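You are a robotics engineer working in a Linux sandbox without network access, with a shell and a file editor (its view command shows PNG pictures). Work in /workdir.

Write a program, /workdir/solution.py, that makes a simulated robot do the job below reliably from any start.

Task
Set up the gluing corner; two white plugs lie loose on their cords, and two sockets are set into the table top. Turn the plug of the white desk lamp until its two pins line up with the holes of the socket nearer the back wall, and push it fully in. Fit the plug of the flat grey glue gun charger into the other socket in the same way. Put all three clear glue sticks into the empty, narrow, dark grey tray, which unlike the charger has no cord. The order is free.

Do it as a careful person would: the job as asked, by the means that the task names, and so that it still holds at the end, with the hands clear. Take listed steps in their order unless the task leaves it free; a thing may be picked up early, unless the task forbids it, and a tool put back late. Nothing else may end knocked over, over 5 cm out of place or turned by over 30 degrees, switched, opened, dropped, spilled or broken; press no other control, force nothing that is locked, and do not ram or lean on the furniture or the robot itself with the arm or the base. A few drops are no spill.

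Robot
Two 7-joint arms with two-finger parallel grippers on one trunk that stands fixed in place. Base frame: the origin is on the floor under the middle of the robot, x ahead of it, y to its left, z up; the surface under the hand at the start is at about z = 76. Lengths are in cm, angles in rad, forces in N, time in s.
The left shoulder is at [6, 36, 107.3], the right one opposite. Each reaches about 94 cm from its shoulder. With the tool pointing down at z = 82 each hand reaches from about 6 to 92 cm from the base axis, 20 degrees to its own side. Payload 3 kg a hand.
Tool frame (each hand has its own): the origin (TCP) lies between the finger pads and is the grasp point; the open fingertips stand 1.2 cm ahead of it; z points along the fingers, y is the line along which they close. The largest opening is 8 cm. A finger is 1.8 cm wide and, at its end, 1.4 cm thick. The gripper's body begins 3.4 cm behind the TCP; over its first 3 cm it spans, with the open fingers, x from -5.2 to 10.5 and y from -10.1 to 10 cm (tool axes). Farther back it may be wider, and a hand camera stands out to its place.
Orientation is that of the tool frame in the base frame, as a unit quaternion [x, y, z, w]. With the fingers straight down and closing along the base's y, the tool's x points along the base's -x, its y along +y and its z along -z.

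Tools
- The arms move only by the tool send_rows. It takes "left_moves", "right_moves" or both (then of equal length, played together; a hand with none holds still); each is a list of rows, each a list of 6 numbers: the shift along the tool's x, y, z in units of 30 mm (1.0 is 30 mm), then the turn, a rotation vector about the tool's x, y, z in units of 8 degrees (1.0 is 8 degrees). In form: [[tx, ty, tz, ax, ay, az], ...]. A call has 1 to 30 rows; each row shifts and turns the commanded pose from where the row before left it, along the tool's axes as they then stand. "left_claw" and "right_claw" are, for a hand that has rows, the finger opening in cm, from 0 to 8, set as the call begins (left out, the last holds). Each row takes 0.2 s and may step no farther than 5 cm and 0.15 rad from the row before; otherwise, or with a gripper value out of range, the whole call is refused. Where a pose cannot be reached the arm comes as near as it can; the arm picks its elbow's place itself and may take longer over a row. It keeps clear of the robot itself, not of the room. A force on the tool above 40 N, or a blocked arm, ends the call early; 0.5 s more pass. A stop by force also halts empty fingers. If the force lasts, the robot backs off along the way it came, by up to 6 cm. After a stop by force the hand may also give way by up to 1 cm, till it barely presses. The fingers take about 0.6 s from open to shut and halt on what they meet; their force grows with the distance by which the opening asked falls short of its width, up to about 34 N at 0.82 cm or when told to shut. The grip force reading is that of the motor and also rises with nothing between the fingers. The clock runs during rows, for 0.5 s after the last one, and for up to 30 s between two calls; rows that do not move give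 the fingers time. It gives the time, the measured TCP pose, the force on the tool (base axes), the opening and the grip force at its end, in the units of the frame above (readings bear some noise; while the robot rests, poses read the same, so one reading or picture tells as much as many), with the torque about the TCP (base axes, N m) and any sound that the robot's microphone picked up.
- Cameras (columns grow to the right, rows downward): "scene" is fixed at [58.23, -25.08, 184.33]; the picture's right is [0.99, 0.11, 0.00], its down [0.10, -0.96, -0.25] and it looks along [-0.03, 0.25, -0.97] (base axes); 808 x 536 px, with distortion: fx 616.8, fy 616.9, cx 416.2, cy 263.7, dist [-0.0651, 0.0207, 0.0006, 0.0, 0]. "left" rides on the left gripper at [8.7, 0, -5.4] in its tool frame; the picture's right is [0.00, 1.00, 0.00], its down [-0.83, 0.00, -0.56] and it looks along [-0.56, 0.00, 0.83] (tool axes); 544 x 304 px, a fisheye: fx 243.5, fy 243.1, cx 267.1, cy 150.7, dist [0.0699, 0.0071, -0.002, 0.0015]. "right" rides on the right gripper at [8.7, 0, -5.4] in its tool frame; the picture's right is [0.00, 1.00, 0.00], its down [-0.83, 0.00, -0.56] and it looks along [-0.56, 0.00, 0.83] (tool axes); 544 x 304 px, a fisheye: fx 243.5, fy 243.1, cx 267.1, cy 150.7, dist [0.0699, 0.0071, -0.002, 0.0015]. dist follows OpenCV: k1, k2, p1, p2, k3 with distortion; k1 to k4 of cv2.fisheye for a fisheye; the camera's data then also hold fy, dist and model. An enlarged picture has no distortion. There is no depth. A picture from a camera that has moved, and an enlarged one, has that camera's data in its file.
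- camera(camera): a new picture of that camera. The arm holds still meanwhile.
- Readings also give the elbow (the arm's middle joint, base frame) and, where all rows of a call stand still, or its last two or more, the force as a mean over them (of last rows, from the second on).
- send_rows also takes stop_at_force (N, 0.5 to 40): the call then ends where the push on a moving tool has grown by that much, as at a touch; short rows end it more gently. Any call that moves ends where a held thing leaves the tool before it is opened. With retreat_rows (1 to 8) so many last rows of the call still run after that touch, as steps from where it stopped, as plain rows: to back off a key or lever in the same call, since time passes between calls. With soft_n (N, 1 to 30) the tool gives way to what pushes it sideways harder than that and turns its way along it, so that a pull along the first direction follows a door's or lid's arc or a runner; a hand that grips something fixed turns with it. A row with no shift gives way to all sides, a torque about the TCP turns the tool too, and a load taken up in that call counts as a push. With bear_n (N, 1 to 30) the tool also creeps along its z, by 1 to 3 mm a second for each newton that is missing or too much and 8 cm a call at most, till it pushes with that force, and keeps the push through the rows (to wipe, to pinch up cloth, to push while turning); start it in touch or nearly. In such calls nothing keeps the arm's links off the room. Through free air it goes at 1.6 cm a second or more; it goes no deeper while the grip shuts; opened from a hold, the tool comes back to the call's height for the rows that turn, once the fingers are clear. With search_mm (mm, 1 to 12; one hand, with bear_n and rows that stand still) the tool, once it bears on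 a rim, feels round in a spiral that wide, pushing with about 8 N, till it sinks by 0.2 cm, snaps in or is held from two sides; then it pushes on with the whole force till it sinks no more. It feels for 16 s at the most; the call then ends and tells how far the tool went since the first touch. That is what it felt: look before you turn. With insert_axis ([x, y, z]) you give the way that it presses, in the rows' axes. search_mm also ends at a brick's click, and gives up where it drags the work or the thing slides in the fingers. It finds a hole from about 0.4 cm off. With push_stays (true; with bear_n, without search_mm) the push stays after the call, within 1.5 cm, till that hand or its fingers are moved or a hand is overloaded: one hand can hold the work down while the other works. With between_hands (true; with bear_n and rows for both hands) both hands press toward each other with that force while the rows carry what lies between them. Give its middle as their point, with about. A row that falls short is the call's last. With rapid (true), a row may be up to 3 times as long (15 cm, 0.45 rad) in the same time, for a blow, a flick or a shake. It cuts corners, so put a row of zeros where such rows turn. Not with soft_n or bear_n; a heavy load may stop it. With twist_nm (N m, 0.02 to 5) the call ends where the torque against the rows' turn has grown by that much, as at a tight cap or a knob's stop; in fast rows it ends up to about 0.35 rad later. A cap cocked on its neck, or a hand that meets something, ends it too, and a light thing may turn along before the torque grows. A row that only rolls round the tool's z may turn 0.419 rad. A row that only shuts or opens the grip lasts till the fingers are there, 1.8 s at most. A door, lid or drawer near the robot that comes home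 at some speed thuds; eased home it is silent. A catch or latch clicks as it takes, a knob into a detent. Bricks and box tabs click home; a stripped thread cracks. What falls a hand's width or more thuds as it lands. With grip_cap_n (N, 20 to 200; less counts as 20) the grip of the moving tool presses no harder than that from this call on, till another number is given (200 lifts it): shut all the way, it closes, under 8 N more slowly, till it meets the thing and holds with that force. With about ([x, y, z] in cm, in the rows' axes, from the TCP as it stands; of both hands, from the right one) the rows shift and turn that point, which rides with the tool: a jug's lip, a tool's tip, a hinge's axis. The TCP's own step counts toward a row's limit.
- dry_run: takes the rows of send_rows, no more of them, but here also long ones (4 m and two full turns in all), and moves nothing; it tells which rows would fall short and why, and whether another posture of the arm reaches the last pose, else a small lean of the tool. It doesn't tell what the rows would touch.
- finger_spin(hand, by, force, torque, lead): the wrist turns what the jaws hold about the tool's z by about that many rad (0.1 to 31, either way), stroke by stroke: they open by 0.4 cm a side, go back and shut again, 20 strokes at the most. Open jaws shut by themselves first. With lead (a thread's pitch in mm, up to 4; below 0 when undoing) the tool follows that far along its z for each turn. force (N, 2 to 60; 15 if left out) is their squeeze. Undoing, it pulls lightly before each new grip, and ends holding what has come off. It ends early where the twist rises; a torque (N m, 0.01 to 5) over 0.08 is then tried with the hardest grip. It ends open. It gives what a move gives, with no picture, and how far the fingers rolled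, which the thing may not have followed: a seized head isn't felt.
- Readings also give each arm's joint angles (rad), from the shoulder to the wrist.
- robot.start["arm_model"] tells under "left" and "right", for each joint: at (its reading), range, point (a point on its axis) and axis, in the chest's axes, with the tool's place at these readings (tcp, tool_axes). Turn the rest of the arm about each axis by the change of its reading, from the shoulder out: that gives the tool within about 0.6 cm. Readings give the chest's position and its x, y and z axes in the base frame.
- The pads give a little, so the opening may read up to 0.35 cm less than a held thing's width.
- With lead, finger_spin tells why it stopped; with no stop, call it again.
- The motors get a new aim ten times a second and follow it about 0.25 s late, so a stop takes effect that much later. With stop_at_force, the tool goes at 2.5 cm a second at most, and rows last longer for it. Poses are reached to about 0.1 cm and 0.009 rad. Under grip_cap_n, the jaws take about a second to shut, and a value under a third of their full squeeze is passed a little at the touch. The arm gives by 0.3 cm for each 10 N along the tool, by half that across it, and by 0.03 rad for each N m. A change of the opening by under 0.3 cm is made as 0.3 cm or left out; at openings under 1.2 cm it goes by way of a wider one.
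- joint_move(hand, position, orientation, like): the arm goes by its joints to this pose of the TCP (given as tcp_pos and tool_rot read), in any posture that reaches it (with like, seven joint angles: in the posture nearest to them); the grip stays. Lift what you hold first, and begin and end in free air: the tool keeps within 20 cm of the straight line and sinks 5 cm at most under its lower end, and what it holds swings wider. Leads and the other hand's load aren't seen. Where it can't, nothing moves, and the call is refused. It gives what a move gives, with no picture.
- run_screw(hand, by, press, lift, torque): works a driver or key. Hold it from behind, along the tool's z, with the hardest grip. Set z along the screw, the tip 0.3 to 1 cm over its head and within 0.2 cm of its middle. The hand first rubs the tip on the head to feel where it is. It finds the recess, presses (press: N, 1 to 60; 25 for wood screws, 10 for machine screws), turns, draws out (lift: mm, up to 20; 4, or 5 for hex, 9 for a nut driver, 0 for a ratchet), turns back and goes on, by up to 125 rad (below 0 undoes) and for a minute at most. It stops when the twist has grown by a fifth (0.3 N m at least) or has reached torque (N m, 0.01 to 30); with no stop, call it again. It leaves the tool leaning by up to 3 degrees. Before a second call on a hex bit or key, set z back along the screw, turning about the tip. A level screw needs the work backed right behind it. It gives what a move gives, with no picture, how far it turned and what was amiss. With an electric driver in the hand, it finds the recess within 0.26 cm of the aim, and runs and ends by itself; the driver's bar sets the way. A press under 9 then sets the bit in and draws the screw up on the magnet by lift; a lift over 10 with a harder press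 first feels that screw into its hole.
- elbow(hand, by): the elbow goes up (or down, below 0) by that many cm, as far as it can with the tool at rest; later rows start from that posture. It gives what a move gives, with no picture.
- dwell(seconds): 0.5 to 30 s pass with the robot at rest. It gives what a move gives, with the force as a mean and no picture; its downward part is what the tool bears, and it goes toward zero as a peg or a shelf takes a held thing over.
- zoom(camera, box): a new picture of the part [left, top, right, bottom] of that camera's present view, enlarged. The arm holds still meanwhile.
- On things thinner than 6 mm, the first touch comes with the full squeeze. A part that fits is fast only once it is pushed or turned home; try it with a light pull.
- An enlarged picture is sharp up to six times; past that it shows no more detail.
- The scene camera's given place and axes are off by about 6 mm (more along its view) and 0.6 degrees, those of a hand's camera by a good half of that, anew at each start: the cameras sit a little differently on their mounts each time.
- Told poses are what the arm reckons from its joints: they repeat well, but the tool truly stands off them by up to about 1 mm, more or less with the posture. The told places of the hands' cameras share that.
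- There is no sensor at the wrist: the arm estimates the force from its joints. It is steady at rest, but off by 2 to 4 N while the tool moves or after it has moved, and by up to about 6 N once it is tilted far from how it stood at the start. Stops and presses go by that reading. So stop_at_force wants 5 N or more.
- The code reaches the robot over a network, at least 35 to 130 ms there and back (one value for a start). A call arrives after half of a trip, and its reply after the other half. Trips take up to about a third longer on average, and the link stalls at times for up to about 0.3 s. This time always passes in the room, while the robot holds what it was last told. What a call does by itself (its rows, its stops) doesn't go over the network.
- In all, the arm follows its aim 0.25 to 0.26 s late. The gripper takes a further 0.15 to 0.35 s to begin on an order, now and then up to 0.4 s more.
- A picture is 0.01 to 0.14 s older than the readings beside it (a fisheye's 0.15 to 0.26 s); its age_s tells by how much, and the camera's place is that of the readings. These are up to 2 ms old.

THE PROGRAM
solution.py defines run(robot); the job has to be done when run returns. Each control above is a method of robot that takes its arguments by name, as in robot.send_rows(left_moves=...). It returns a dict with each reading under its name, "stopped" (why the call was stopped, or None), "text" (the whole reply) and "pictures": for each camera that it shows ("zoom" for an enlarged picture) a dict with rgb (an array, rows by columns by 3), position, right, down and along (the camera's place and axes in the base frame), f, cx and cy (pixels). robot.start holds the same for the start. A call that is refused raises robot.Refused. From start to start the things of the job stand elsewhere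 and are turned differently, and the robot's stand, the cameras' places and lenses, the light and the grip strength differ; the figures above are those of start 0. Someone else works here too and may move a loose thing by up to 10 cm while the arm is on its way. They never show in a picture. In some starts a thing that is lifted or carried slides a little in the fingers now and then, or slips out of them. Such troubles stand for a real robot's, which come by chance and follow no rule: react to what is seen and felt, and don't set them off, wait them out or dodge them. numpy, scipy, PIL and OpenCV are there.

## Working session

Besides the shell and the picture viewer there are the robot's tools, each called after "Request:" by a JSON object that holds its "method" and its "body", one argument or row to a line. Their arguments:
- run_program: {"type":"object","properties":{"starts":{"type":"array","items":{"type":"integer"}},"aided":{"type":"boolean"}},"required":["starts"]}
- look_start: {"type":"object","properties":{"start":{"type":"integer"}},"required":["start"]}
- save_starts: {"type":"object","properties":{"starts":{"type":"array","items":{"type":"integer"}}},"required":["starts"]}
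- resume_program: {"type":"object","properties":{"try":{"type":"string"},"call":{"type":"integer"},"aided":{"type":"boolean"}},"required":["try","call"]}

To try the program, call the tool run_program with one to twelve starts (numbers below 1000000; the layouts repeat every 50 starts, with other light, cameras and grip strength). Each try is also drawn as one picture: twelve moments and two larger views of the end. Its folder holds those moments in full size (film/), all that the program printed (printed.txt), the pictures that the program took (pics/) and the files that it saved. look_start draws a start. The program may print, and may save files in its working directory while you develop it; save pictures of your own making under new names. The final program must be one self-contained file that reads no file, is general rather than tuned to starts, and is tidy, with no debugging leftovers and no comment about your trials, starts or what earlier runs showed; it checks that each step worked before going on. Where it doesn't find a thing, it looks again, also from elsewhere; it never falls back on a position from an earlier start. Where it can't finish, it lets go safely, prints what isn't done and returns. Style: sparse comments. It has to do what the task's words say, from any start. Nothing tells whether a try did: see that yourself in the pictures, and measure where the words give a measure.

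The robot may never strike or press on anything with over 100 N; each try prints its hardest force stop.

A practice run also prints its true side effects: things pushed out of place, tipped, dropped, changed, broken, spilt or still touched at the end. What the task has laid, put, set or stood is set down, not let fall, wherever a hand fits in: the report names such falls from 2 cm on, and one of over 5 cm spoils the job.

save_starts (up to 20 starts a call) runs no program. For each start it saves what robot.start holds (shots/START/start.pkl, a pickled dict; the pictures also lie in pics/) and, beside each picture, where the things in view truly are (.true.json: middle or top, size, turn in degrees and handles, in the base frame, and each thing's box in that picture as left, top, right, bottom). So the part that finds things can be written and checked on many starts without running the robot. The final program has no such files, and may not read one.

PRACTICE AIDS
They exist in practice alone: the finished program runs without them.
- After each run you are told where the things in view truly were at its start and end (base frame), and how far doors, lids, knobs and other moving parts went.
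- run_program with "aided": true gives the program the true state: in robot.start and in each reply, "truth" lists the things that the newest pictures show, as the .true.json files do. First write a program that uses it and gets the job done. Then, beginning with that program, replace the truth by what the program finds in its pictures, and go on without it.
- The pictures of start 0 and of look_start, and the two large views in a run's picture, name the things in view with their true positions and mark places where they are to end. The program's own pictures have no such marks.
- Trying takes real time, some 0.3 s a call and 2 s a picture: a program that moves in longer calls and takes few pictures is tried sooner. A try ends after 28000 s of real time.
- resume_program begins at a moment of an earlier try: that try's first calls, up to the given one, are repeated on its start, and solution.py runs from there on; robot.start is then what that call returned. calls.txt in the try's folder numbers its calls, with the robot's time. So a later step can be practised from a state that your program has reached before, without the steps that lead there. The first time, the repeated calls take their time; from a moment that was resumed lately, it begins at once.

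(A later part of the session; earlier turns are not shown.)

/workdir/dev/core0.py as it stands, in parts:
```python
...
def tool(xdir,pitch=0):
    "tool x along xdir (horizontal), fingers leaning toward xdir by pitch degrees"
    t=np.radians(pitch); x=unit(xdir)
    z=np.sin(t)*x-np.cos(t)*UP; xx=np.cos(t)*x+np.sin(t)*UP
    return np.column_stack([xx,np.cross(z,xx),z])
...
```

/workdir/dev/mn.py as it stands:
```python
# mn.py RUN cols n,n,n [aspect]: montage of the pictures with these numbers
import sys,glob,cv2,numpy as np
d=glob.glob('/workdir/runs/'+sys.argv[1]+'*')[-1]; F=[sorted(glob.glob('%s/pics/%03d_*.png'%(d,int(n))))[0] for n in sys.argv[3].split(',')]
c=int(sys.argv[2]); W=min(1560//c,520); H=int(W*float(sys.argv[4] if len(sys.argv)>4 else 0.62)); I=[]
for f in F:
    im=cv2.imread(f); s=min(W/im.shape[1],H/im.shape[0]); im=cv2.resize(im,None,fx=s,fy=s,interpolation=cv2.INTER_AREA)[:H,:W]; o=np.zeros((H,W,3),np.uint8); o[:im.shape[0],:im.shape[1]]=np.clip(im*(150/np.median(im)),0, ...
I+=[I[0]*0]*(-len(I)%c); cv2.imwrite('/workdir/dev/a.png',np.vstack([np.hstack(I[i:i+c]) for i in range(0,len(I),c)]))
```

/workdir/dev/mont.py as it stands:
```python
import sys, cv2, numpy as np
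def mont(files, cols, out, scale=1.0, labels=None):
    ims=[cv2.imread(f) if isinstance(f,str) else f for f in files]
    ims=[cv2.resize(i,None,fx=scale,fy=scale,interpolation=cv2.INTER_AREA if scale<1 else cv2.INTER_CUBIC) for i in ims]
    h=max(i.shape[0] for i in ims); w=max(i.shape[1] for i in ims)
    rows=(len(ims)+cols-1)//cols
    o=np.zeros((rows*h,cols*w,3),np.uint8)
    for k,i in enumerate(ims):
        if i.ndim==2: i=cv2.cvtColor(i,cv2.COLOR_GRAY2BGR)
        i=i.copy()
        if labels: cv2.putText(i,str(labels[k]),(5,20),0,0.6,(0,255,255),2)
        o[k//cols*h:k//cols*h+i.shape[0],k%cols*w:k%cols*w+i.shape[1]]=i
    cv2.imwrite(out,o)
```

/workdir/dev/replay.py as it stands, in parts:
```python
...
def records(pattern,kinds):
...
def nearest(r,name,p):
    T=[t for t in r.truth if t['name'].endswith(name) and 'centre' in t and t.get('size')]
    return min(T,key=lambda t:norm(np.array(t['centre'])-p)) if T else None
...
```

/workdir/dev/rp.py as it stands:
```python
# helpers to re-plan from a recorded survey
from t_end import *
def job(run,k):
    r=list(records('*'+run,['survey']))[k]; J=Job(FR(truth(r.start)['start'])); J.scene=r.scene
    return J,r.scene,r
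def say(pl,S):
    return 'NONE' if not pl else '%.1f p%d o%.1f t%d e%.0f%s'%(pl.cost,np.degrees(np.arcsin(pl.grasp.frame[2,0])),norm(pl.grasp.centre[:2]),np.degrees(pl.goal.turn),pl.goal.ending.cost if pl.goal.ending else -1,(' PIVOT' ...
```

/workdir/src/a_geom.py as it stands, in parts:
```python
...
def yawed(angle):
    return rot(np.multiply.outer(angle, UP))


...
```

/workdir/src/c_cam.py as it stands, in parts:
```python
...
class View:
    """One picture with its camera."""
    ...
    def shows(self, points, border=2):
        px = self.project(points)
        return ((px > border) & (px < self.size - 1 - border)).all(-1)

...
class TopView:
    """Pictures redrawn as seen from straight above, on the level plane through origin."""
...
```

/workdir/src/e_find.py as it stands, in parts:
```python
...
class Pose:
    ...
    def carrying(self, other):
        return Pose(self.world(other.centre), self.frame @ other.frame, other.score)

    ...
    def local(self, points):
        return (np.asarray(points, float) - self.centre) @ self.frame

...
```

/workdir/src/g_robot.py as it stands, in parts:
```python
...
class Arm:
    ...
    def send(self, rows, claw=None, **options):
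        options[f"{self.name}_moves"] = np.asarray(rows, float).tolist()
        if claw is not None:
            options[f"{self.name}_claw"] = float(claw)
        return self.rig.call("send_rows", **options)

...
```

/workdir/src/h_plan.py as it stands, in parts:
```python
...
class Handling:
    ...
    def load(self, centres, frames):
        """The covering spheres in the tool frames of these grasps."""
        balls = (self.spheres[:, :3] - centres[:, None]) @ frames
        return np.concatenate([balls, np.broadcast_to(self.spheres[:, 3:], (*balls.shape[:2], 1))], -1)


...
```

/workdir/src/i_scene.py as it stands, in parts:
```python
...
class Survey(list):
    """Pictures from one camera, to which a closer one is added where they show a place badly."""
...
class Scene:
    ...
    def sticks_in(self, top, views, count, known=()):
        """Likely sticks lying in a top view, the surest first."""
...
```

Request:
{"method": "run_program", "body": {
  "starts": [703,710,701,705],
  "aided": true
}}

```text
start 703: the program ran to its end; ended at 270 s after 143 calls; force stops 0; side effects: none; picture: runs/077_start703/film.png
truly, at the start (base frame, cm): glue gun charger plug middle [66.4, -6.9, 78.1], turned 128.0 degrees; socket middle [68.7, -32.6, 75.8], turned -137.0 degrees; craft lamp plug middle [78.1, -16.7, 78.1], turned 52.0 degrees; socket middle [82.1, -46.8, 75.8], turned -137.0 degrees; hot glue stick middle [72.2, 40.5, 76.3], turned 71.0 degrees; glue stick tray top [59.8, 6.8, 76.2], turned -80.0 degrees; hot glue stick middle [39.4, -5.5, 76.3], turned 43.0 degrees; hot glue stick middle [64.2, 19.5, 76.3], turned 16.0 degrees; glue gun charger middle [72.6, -24.9, 77.6], turned 100.0 degrees; polishing cloth middle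 [40.8, -55.7, 88.3], its own corners [[41.5, -37.4, 88.3], [23.1, -54.2, 88.3], [39.9, -73.1, 88.3], [58.3, -56.3, 88.4]], 100% lying open; glue stick tray middle [59.8, 6.8, 76.9], turned -80.0 degrees; spray paint button middle [64.3, -61.5, 104.4], slid to -0.0 (shut 0.0, open 0.2); silver spray paint middle [64.3, -61.5, 95.8], turned -137.0 degrees; glue gun charger cord middle [71.1, -9.9, 76.9]; glue gun switch middle [92.5, 40.7, 89.1], slid to 0.0 (shut 0.0, open 0.7); glue gun trigger middle [91.1, 39.3, 83.6], slid to -0.0 (shut 0.0, open 0.8)
truly, at the end (base frame, cm): glue gun charger plug middle [68.7, -32.6, 77.2], turned -137.0 degrees; socket middle [68.7, -32.6, 75.8], turned -137.0 degrees; craft lamp plug middle [82.1, -46.8, 77.2], turned 43.0 degrees; socket middle [82.1, -46.8, 75.8], turned -137.0 degrees; hot glue stick middle [58.8, 5.5, 76.5], turned 102.0 degrees; glue stick tray top [60.2, 6.9, 76.2], turned -79.0 degrees; hot glue stick middle [60.8, 7.3, 76.6], turned 102.0 degrees; hot glue stick middle [59.4, 7.1, 76.6], turned -78.0 degrees; polishing cloth middle [40.8, -55.7, 88.3], its own corners [[41.5, -37.4, 88.3], [23.1, -54.2, 88.3], [39.9, -73.1, 88.3], [58.3, -56.3, 88.4]], 100% lying open; spray bottle middle [53.4, -70.4, 101.5], turned -137.0 degrees; spray paint button middle [64.3, -61.5, 104.4], slid to -0.0 (shut 0.0, open 0.2); silver spray paint middle [64.3, -61.5, 95.8], turned -137.0 degrees; acrylic ice crystal middle [40.0, -83.2, 104.5], turned -173.0 degrees; thread spool middle [40.2, -83.2, 98.6], turned 23.0 degrees; second left findings cabinet drawer middle [42.1, -85.3, 105.5], slid to 0.0 (shut 0.0, open 12.5); acrylic ice crystal middle [42.6, -85.7, 104.5], turned 162.0 degrees
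truly, parts that move: spray paint button slides from 0 (shut) to 2 (open) mm: -0 at the start, -0 to -0 on the way, -0 at the end; glue gun switch slides from 0 (shut) to 7 (open) mm: 0 at the start, 0 to 0 on the way, 0 at the end; glue gun trigger slides from 0 (shut) to 8 (open) mm: -0 at the start, -0 to -0 on the way, -0 at the end; top craft chest drawer slides from 0 (shut) to 343 (open) mm: 0 at the start, 0 to 0 on the way, 0 at the end; lamp key slides from 0 (shut) to 2 (open) mm: -0 at the start, -0 to -0 on the way, -0 at the end; second left findings cabinet drawer slides from 0 (shut) to 125 (open) mm: 0 at the start, 0 to 0 on the way, 0 at the end

start 710: the program ran to its end; ended at 301 s after 156 calls; force stops 0; side effects: none; picture: runs/077_start710/film.png
truly, at the start (base frame, cm): glue gun charger plug middle [47.0, -16.9, 78.1], turned 170.0 degrees; socket middle [76.5, -25.2, 75.8], turned -88.0 degrees; craft lamp plug middle [76.5, -0.7, 78.1], turned 33.0 degrees; socket middle [96.0, -24.6, 75.8], turned -88.0 degrees; hot glue stick middle [44.4, 22.9, 76.3], turned 52.0 degrees; glue stick tray top [26.1, -3.8, 76.2], turned -73.0 degrees; hot glue stick middle [57.0, -33.4, 76.3], turned 180.0 degrees; hot glue stick middle [41.7, -8.4, 76.3], turned 59.0 degrees; glue gun charger middle [58.9, -1.7, 77.0], turned -159.0 degrees; silicone glue mat middle [58.7, 16.7, 76.1], turned -86.0 degrees; glue gun charger cord middle [50.7, -9.9, 77.1]; glue stick tray middle [26.1, -3.8, 76.9], turned -73.0 degrees; cordless glue gun middle [37.3, 37.2, 82.4], turned -88.0 degrees; lamp arm middle [85.7, 21.8, 117.2], turned to -60.0 degrees (shut -60.0, open 60.0)
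truly, at the end (base frame, cm): glue gun charger plug middle [76.5, -25.2, 77.2], turned -88.0 degrees; socket middle [76.5, -25.2, 75.8], turned -88.0 degrees; craft lamp plug middle [96.0, -24.6, 77.2], turned 92.0 degrees; socket middle [96.0, -24.6, 75.8], turned -88.0 degrees; hot glue stick middle [25.9, -3.8, 76.5], turned 103.0 degrees; glue stick tray top [26.9, -3.6, 76.2], turned -73.0 degrees; hot glue stick middle [29.0, -3.6, 76.6], turned 106.0 degrees; hot glue stick middle [25.0, -4.3, 76.5], turned 107.0 degrees; cordless glue gun middle [37.3, 37.2, 82.4], turned -88.0 degrees; three-stone rhinestone strip middle [51.2, 56.2, 76.1], turned -142.0 degrees; jewelled butterfly candle holder middle [58.7, 51.5, 77.8], turned 156.0 degrees; four-stone rhinestone strip middle [54.3, 57.1, 76.1], turned 108.0 degrees; four-stone rhinestone strip middle [53.6, 59.0, 76.1], turned 108.0 degrees; four-stone rhinestone strip middle [54.1, 59.4, 76.1], turned 109.0 degrees; four-stone rhinestone strip middle [54.7, 59.5, 76.1], turned 107.0 degrees; four-stone rhinestone strip middle [55.7, 60.0, 76.1], turned 104.0 degrees
truly, parts that move: lamp arm turns from -60 (shut) to 60 (open) degrees: -60 at the start, -60 to -60 on the way, -60 at the end; spray paint button slides from 0 (shut) to 2 (open) mm: -0 at the start, -0 to -0 on the way, -0 at the end; lamp key slides from 0 (shut) to 2 (open) mm: -0 at the start, -0 to -0 on the way, -0 at the end; glue gun switch slides from 0 (shut) to 7 (open) mm: 0 at the start, 0 to 0 on the way, 0 at the end; glue gun trigger slides from 0 (shut) to 8 (open) mm: -0 at the start, -0 to -0 on the way, -0 at the end

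start 701: the program ran to its end; ended at 401 s after 201 calls; force stops 0; side effects: none; picture: runs/077_start701/film.png
truly, at the start (base frame, cm): glue gun charger plug middle [60.4, -2.7, 78.1], turned -10.0 degrees; socket middle [79.6, -22.7, 75.8], turned -131.0 degrees; craft lamp plug middle [95.3, -23.3, 78.1], turned -178.0 degrees; socket middle [94.3, -35.6, 75.8], turned -131.0 degrees; hot glue stick middle [81.7, 26.8, 76.3], turned 104.0 degrees; glue stick tray top [68.2, 33.5, 76.2], turned -127.0 degrees; hot glue stick middle [55.3, -4.5, 76.3], turned 150.0 degrees; hot glue stick middle [58.1, 24.2, 76.3], turned -74.0 degrees; polishing cloth middle [54.0, -48.3, 88.3], its own corners [[53.0, -30.0, 88.3], [36.3, -48.5, 88.3], [54.8, -65.7, 88.3], [71.5, -47.2, 88.4]], 100% lying open; spray paint button middle [78.0, -51.9, 104.4], slid to -0.0 (shut 0.0, open 0.2); glue stick tray middle [68.2, 33.5, 76.9], turned -127.0 degrees; spray bottle trigger middle [70.4, -59.0, 110.5], turned to -0.0 degrees (shut 0.0, open 20.0); silver spray paint middle [78.0, -51.9, 95.8], turned -131.0 degrees; spray bottle middle [68.0, -61.7, 101.5], turned -131.0 degrees; glue gun charger cord middle [66.7, -7.5, 77.1]
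truly, at the end (base frame, cm): glue gun charger plug middle [79.7, -22.7, 77.2], turned 49.0 degrees; socket middle [79.6, -22.7, 75.8], turned -131.0 degrees; craft lamp plug middle [94.3, -35.6, 77.2], turned -131.0 degrees; socket middle [94.3, -35.6, 75.8], turned -131.0 degrees; hot glue stick middle [65.8, 35.4, 76.5], turned 53.0 degrees; glue stick tray top [67.6, 34.0, 76.2], turned -127.0 degrees; hot glue stick middle [66.8, 34.4, 76.6], turned -127.0 degrees; hot glue stick middle [66.5, 35.1, 76.6], turned -127.0 degrees; polishing cloth middle [54.0, -48.3, 88.3], its own corners [[53.0, -30.0, 88.3], [36.3, -48.5, 88.3], [54.8, -65.7, 88.3], [71.5, -47.2, 88.4]], 100% lying open; spray bottle middle [68.0, -61.7, 101.5], turned -131.0 degrees; spray paint button middle [78.0, -51.9, 104.4], slid to -0.0 (shut 0.0, open 0.2); silver spray paint middle [78.0, -51.9, 95.8], turned -131.0 degrees; glue stick tray middle [67.6, 34.0, 76.9], turned -127.0 degrees; top craft chest drawer middle [43.1, -63.8, 74.9], slid to 0.0 (shut 0.0, open 34.3); thread spool middle [56.0, -75.7, 98.6], turned 29.0 degrees
truly, parts that move: spray paint button slides from 0 (shut) to 2 (open) mm: -0 at the start, -0 to -0 on the way, -0 at the end; spray bottle trigger turns from 0 (shut) to 20 (open) degrees: -0 at the start, -0 to -0 on the way, -0 at the end; lamp key slides from 0 (shut) to 2 (open) mm: -0 at the start, -0 to -0 on the way, -0 at the end; top craft chest drawer slides from 0 (shut) to 343 (open) mm: 0 at the start, 0 to 0 on the way, 0 at the end; glue gun trigger slides from 0 (shut) to 8 (open) mm: -0 at the start, -0 to -0 on the way, -0 at the end
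Setback (lamp): the thing cannot be carried there in this grasp

start 705: the program ran to its end; ended at 1010 s after 484 calls; force stops 0; side effects: none; picture: runs/077_start705/film.png
truly, at the start (base frame, cm): glue gun charger plug middle [67.6, 2.4, 78.1], turned 169.0 degrees; socket middle [74.8, -17.0, 75.8], turned -87.0 degrees; craft lamp plug middle [85.9, -12.5, 78.0], turned -101.0 degrees; socket middle [94.2, -15.9, 75.8], turned -87.0 degrees; hot glue stick middle [42.0, 3.2, 76.3], turned 132.0 degrees; glue stick tray top [29.7, 18.9, 76.2], turned 108.0 degrees; hot glue stick middle [27.6, -10.4, 76.3], turned -132.0 degrees; hot glue stick middle [41.2, 20.8, 76.3], turned -51.0 degrees; lamp arm middle [83.1, 30.2, 117.2], turned to -60.0 degrees (shut -60.0, open 60.0); silicone glue mat middle [56.1, 24.7, 76.1], turned -84.0 degrees; polishing cloth middle [74.4, -53.2, 88.3], its own corners [[60.9, -40.8, 88.3], [61.9, -65.8, 88.3], [87.1, -65.1, 88.3], [86.1, -40.2, 88.4]], 100% lying open; plain butterfly candle holder middle [85.3, 28.7, 81.4], turned -95.0 degrees; glue gun charger cord middle [73.3, 3.8, 77.1]; lamp key middle [85.1, 8.6, 78.0], slid to -0.0 (shut 0.0, open 0.2); spray paint button middle [94.0, -38.9, 104.4], slid to -0.0 (shut 0.0, open 0.2); craft lamp middle [89.9, 8.9, 95.9], turned -87.0 degrees
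truly, at the end (base frame, cm): glue gun charger plug middle [74.8, -17.0, 77.2], turned -87.0 degrees; socket middle [74.8, -17.0, 75.8], turned -87.0 degrees; craft lamp plug middle [94.1, -15.9, 78.2], turned 93.0 degrees; socket middle [94.2, -15.9, 75.8], turned -87.0 degrees; hot glue stick middle [29.5, 18.8, 76.6], turned 108.0 degrees; glue stick tray top [30.1, 19.1, 76.2], turned 108.0 degrees; hot glue stick middle [31.6, 19.6, 76.6], turned -73.0 degrees; hot glue stick middle [28.1, 18.0, 76.6], turned -72.0 degrees; cordless glue gun middle [34.4, 44.7, 82.4], turned -87.0 degrees; jewelled butterfly candle holder middle [55.5, 59.4, 77.8], turned 157.0 degrees; three-stone rhinestone strip middle [47.9, 63.9, 76.1], turned -141.0 degrees; four-stone rhinestone strip middle [50.9, 64.9, 76.1], turned 109.0 degrees; four-stone rhinestone strip middle [51.4, 65.2, 76.1], turned 107.0 degrees; four-stone rhinestone strip middle [51.9, 65.4, 76.1], turned 106.0 degrees; four-stone rhinestone strip middle [50.3, 66.9, 76.1], turned 109.0 degrees; four-stone rhinestone strip middle [50.8, 67.2, 76.1], turned 111.0 degrees
truly, parts that move: lamp arm turns from -60 (shut) to 60 (open) degrees: -60 at the start, -60 to -60 on the way, -60 at the end; lamp key slides from 0 (shut) to 2 (open) mm: -0 at the start, -0 to -0 on the way, -0 at the end; spray paint button slides from 0 (shut) to 2 (open) mm: -0 at the start, -0 to -0 on the way, -0 at the end
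Setback (lamp): the thing cannot be carried there in this grasp
Setback (lamp): the thing cannot be carried there in this grasp
Setback (lamp): the thing cannot be carried there in this grasp
Setback (lamp): the cord cannot be reached
Setback (sticks): the glue stick is not where it was
Setback (lamp): the plug stands on its cord
Setback (lamp): the plug stands on its cord
Not done: the lamp's plug is not in its socket
```

```bash
cd /workdir && for r in 076_start703 076_start710; do awk '{print $1":"$4}' runs/$r/calls.txt | sed 's/send_rows/s/' | head -62 | tr '\n' ' '; echo; ls runs/$r/pics | grep png | head -36 | sed 's/.png//' | tr '\n' ' '; echo; done; cat dev/mo.py; grep -h "TRUTH hot\|TRUTH glue stick\|\] plan\|let go\|stopped" runs/077_start710/log.txt | head -24 | cut -c1-170
```

```text
1:camera 2:zoom 3:s 4:zoom 5:zoom 6:zoom 7:camera 8:s 9:s 10:camera 11:zoom 12:zoom 13:zoom 14:zoom 15:zoom 16:zoom 17:s 18:zoom 19:zoom 20:s 21:s 22:s 23:s 24:zoom 25:s 26:s 27:s 28:s 29:s 30:s 31:zoom 32:s 33:s 34:s 35:s 36:zoom 37:s 38:s 39:s 40:s 41:s 42:s 43:s 44:zoom 45:s 46:s 47:s 48:s 49:zoom 50:s 51:s 52:s 53:s 54:s 55:s 56:camera 57:zoom 58:zoom 59:zoom 60:zoom 61:zoom 62:zoom 
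000_left 000_right 000_scene 001_scene 002_zoom 004_zoom 005_zoom 006_zoom 007_right 011_scene 012_zoom 013_zoom 014_zoom 015_zoom 016_zoom 018_zoom 021_zoom 022_zoom 030_zoom 039_zoom 045_zoom 055_zoom 062_zoom 071_scene 072_zoom 073_zoom 074_zoom 075_zoom 076_zoom 078_zoom 081_zoom 086_zoom 088_zoom 091_zoom 092_zoom 094_zoom 
1:camera 2:zoom 3:s 4:zoom 5:zoom 6:zoom 7:camera 8:s 9:s 10:camera 11:zoom 12:zoom 13:zoom 14:zoom 15:zoom 16:zoom 17:zoom 18:zoom 19:s 20:zoom 21:zoom 22:s 23:s 24:s 25:s 26:zoom 27:s 28:s 29:s 30:s 31:s 32:s 33:s 34:s 35:zoom 36:s 37:s 38:s 39:s 40:zoom 41:s 42:s 43:s 44:s 45:s 46:s 47:zoom 48:s 49:s 50:s 51:s 52:zoom 53:s 54:s 55:s 56:s 57:s 58:s 59:camera 60:zoom 61:zoom 62:zoom 
000_left 000_right 000_scene 001_scene 002_zoom 004_zoom 005_zoom 006_zoom 008_right 012_scene 013_zoom 014_zoom 015_zoom 016_zoom 017_zoom 018_zoom 019_zoom 021_zoom 025_zoom 026_zoom 032_zoom 044_zoom 050_zoom 059_zoom 066_zoom 075_scene 076_zoom 077_zoom 078_zoom 079_zoom 080_zoom 081_zoom 082_zoom 083_zoom 087_zoom 091_zoom 
# mo.py RUN cols first[:last] : montage of a run's pictures
import sys,glob,cv2,numpy as np
F=sorted(glob.glob(glob.glob('/workdir/runs/'+sys.argv[1]+'*')[-1]+'/pics/*.png')); F=F[slice(*[int(x) if x else None for x in sys.argv[3].split(':')])]
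c=int(sys.argv[2]); W=1560//c; H=int(W*float(sys.argv[4] if len(sys.argv)>4 else 0.62)); I=[]
for f in F:
    im=cv2.imread(f); s=min(W/im.shape[1],H/im.shape[0]); im=cv2.resize(im,None,fx=s,fy=s,interpolation=cv2.INTER_AREA)[:H,:W]; o=np.zeros((H,W,3),np.uint8); o[:im.shape[0],:im.shape[1]]=np.clip(im*(150/np.median(im)),0,255); cv2.putText(o,f.split('/')[-1][:-4],(4,16),0,0.55,(0,255,255),2); I.append(o)
I+=[I[0]*0]*(-len(I)%c); cv2.imwrite('/workdir/dev/a.png',np.vstack([np.hstack(I[i:i+c]) for i in range(0,len(I),c)]))
[18 13s] plan left 1.62 grasp [0.00 0.00 1.27] 30.00 skew 0.00 goal [-68.40 23.01 -0.20] turn 54.10
[21 40s]       TRUTH hot glue stick err [0.23 -0.23 0.05] z 76.30 yaw err 0.50 tilt 0.00 true 0
[21 40s] plan left 1.29 grasp [0.00 0.00 1.27] 30.00 skew 0.00 goal [-68.40 23.01 -0.20] turn 54.10
[26 51s]       TRUTH glue stick tray err [0.20 0.02 0.10] z 76.90 yaw err -3.12 tilt 0.00 true 0
[26 51s]       TRUTH hot glue stick err [0.04 0.04 -0.06] z 80.30 yaw err 0.27 tilt 0.17 true 1
[29 54s] let go 0.58
[33 58s] plan right 1.39 grasp [0.00 0.00 1.27] 30.00 skew 0.00 goal [-69.65 23.06 0.55] turn 45.03
[36 67s]       TRUTH hot glue stick err [0.00 0.16 0.05] z 76.30 yaw err -0.15 tilt 0.00 true 0
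[36 67s] plan right 1.07 grasp [0.00 0.00 1.27] 30.00 skew 0.00 goal [-69.65 23.06 0.55] turn 45.03
[41 76s]       TRUTH glue stick tray err [0.10 -0.13 0.10] z 76.90 yaw err 0.32 tilt 0.00 true 0
[41 76s]       TRUTH hot glue stick err [0.02 0.12 0.16] z 80.80 yaw err 0.55 tilt 0.31 true 0
[43 79s] let go 0.58
[47 83s] plan right 2.51 grasp [0.00 0.00 1.17] 15.00 skew 0.00 goal [-68.17 23.33 0.55] turn -72.68
[49 87s]       TRUTH hot glue stick err [-0.26 -0.14 0.05] z 76.30 yaw err 0.00 tilt 0.00 true 0
[49 87s] plan right 2.00 grasp [0.00 0.00 1.17] 15.00 skew 0.00 goal [-68.17 23.33 0.55] turn -72.68
[54 98s]       TRUTH glue stick tray err [0.12 -0.14 0.10] z 76.90 yaw err -0.36 tilt 0.00 true 0
[54 98s]       TRUTH hot glue stick err [-0.06 0.28 -0.07] z 81.00 yaw err -0.51 tilt 0.12 true 0
[56 101s] let go 0.58
[71 110s] plan right 13.11 grasp [0.00 1.10 0.42] 39.00 skew 22.00 goal [-0.26 -0.00 1.19] turn 59.25
[73 137s] plan right 12.21 grasp [0.00 1.10 0.42] 39.00 skew 0.00 goal [-0.26 -0.00 1.19] turn 59.94
[89 160s]    stopped: stopped in row 5 (right hand): the force on the tool changed by as much as was asked; the commanded pose now l
[93 180s] let go 3.60
[118 211s] plan right 0.69 grasp [0.00 0.00 0.70] 0.00 skew 0.00 goal [-19.50 0.00 1.20] turn 100.70
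[120 235s] plan right 0.44 grasp [0.00 0.00 0.70] 0.00 skew 0.00 goal [-19.50 0.00 1.20] turn 102.01
```

```bash
cd /workdir && python3 dev/mn.py 076_start703 3 22,39,55,30,45,62 1.0 && cp dev/a.png dev/b.png && python3 dev/mn.py 076_start710 3 26,44,59,32,50,66 1.0
```

```text
(no output)
```

View /workdir/dev/b.png

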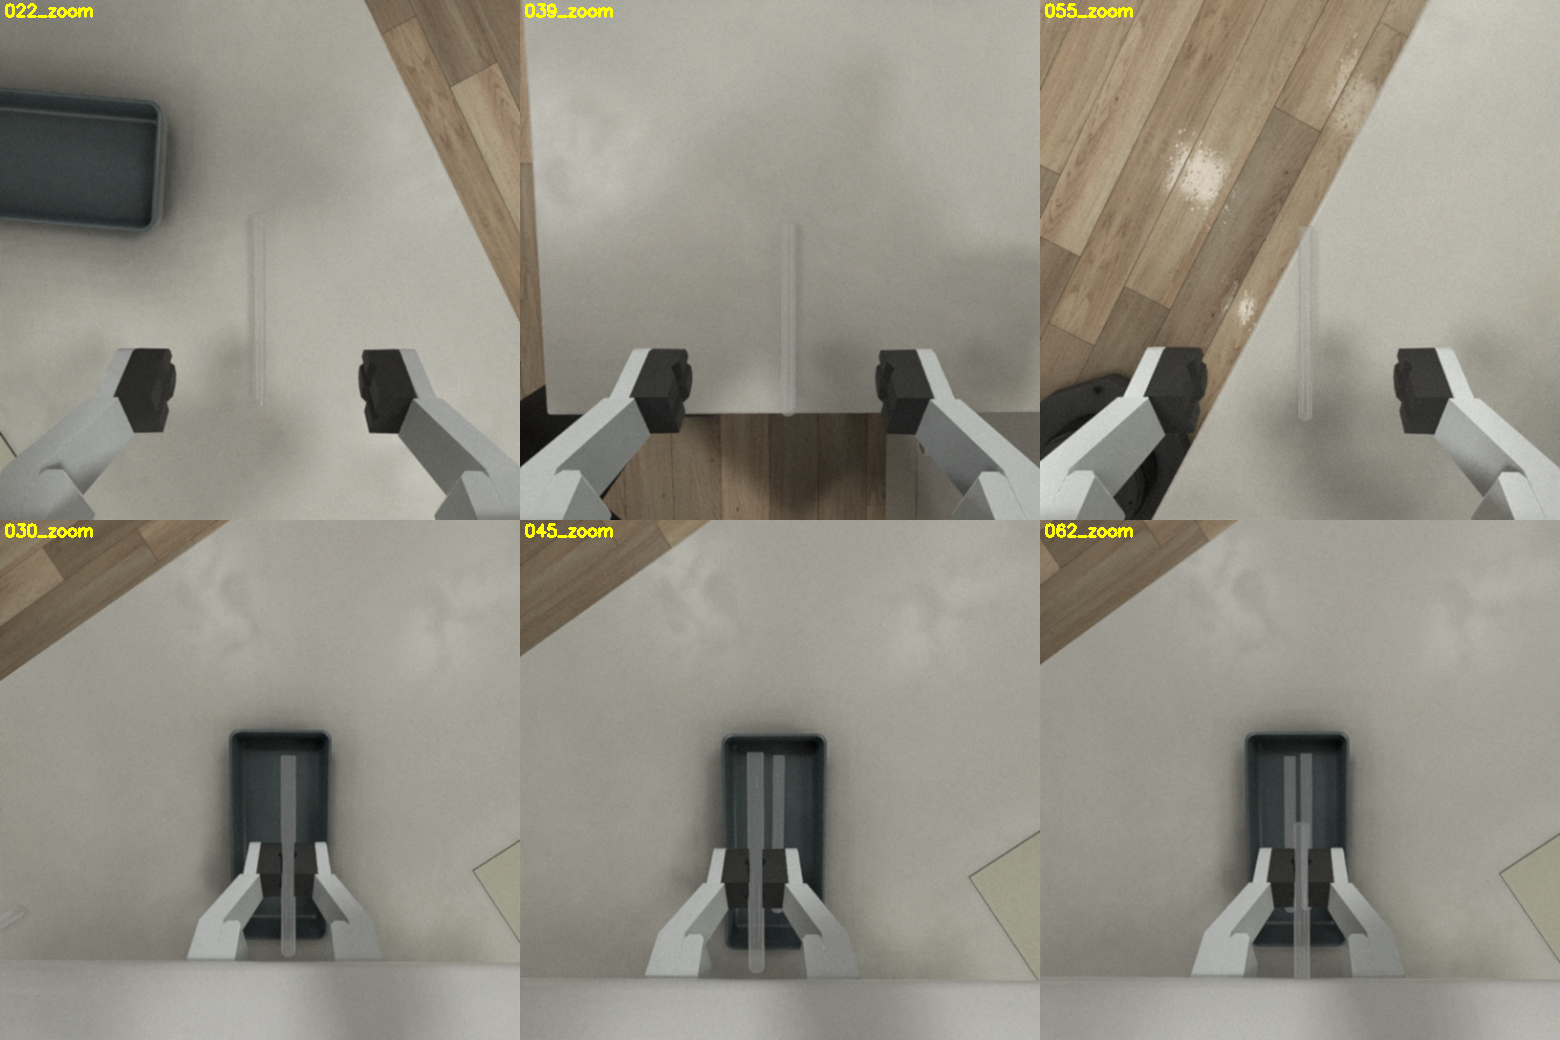

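View /workdir/dev/a.png

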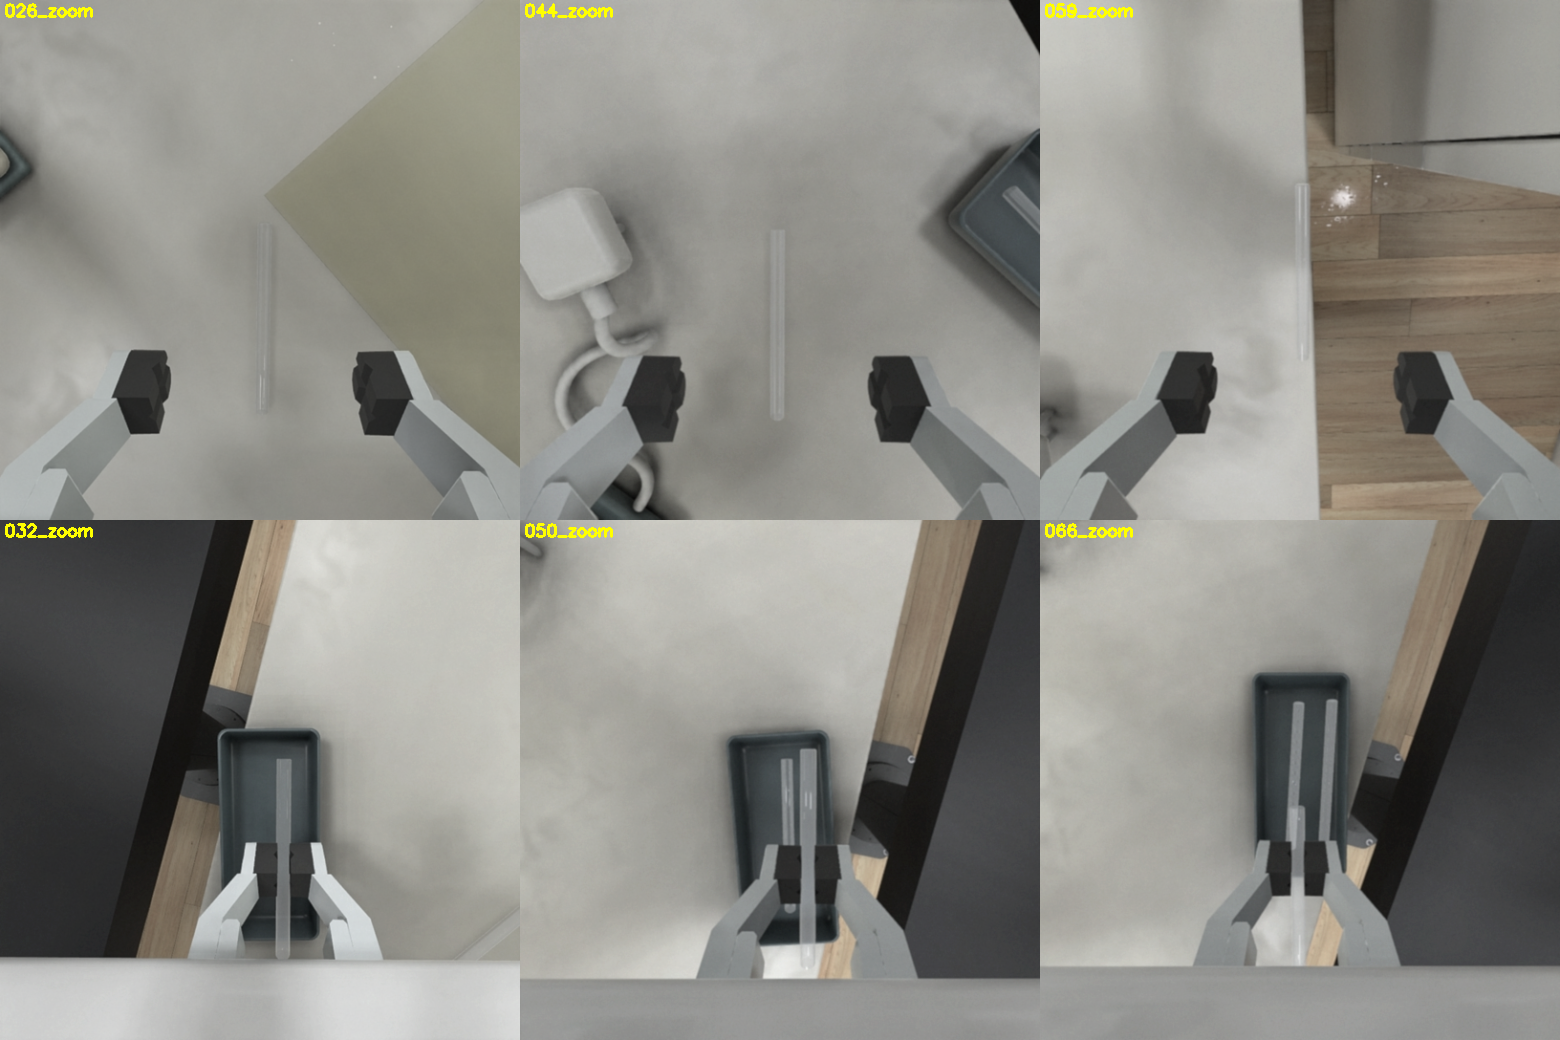

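```bash
cd /workdir/dev && cat data.py | head -30; cat > t19.py <<'E'
from rp import *
for run,ref,n in (('076_start703','077_start703',55),('076_start710','077_start710',59)):
    d=json.load(open(f'/workdir/runs/{run}/pics/{n:03d}_zoom.json')); d['rgb']=cv2.imread(f'/workdir/runs/{run}/pics/{n:03d}_zoom.png')[...,::-1].copy()
    print({k:v for k,v in d.items() if k!='rgb'})
    v=View(d)
    for r in records('*'+ref,['stick']):
        if v.shows(r.stick.centre,100):
            t=nearest(r,'stick',r.stick.centre); T=Pose(t['centre'],yawed(np.radians(t['yaw'])))
            print('overhead',T.local(r.stick.centre),r.stick.score)
            for vv in (v,r.view):
                views=Survey(None,[vv]); top=TopView(views,r.stick.centre,0.0,(-11,11),(-11,11),0.1)
                print([(T.local(s.centre)[:2],round(s.score,2)) for s in r.scene.sticks_in(top,views,3,[r.stick])])
E
python3 t19.py; python3 - <<'E'
from rp import *
E=[]
for r in records('0[4-7]*',['tray']):
    if not hasattr(r,'held'): continue
    p=r.tool.carrying(r.held); T=[t for t in r.truth if t['name'].endswith('stick') and 'centre' in t and t['centre'][2]>78.5]
    if not T: print('no stick',r.run,r.n); continue
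    e=p.local(T[0]['centre']); E.append(e[0])
    if abs(e[0])>0.7 or T[0]['tilt']>5: print(r.run,r.n,e,T[0]['tilt'])
print(len(E),np.percentile(np.abs(E),[50,90,95,99]))
E
```

```text
import sys,glob,json,os; sys.path.insert(0,'/workdir/dev')
from lib import load,frame
from mont import mont
def src(*names):
    return ''.join(open(f).read() for f in sorted(glob.glob('/workdir/src/*.py')) if not names or os.path.basename(f)[0] in names)
import cv2, numpy as np
def pic(f):
    d=json.load(open(f[:-4]+'.json')); d['rgb']=cv2.imread(f)[...,::-1].copy(); return d
def runpics(run):
    return [(os.path.basename(f)[:-4],pic(f)) for f in sorted(glob.glob(run+'/pics/*.png'))]
def truth(layout):
    d,T=load(layout%50); o,u,v=frame(T)
    g=lambda n:[t for t in T if t['name']==n and 'centre' in t]
    return dict(o=np.r_[o,76],ang=np.arctan2(u[1],u[0]),lamp=g('craft lamp plug')[0],chg=g('glue gun charger plug')[0],charger=(g('glue gun charger') or [None])[0],tray=(g('glue stick tray') or [None])[0],sticks=g('hot glue stick'),start=d)
def u8(x,lo,hi): return np.clip((x-lo)/(hi-lo)*255,0,255).astype(np.uint8)
{'position': [73.89, 45.49, 93.78], 'right': [0.9465, -0.3226, 0.0032], 'down': [-0.3221, -0.9441, 0.0701], 'along': [-0.0196, -0.0675, -0.9975], 'f': 362.4, 'cx': 278.9, 'cy': 256.2, 'age_s': 0.222}
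overhead [0.61 0.07 0.05] 1.0
[(array([1.72, 0.11]), np.float32(0.58))]
[(array([1.22, 0.37]), 1.0), (array([1.18, 0.34]), 1.0)]
{'position': [63.81, -33.58, 92.05], 'right': [-0.0056, -1.0, 0.0075], 'down': [-0.9444, 0.0077, 0.3288], 'along': [-0.3288, -0.0052, -0.9444], 'f': 329.3, 'cx': 279.9, 'cy': 268.9, 'age_s': 0.169}
overhead [0.21 0.19 0.05] 0.90044826
[(array([-6.22,  0.06]), np.float32(0.8))]
[(array([0.26, 0.14]), np.float32(0.5))]
052_start603 52 [-0.78 -0.04 -0.04] 0
077_start703 37 [-1.24 -0.    0.01] 1
165 [0.15 0.34 0.43 0.72]
```

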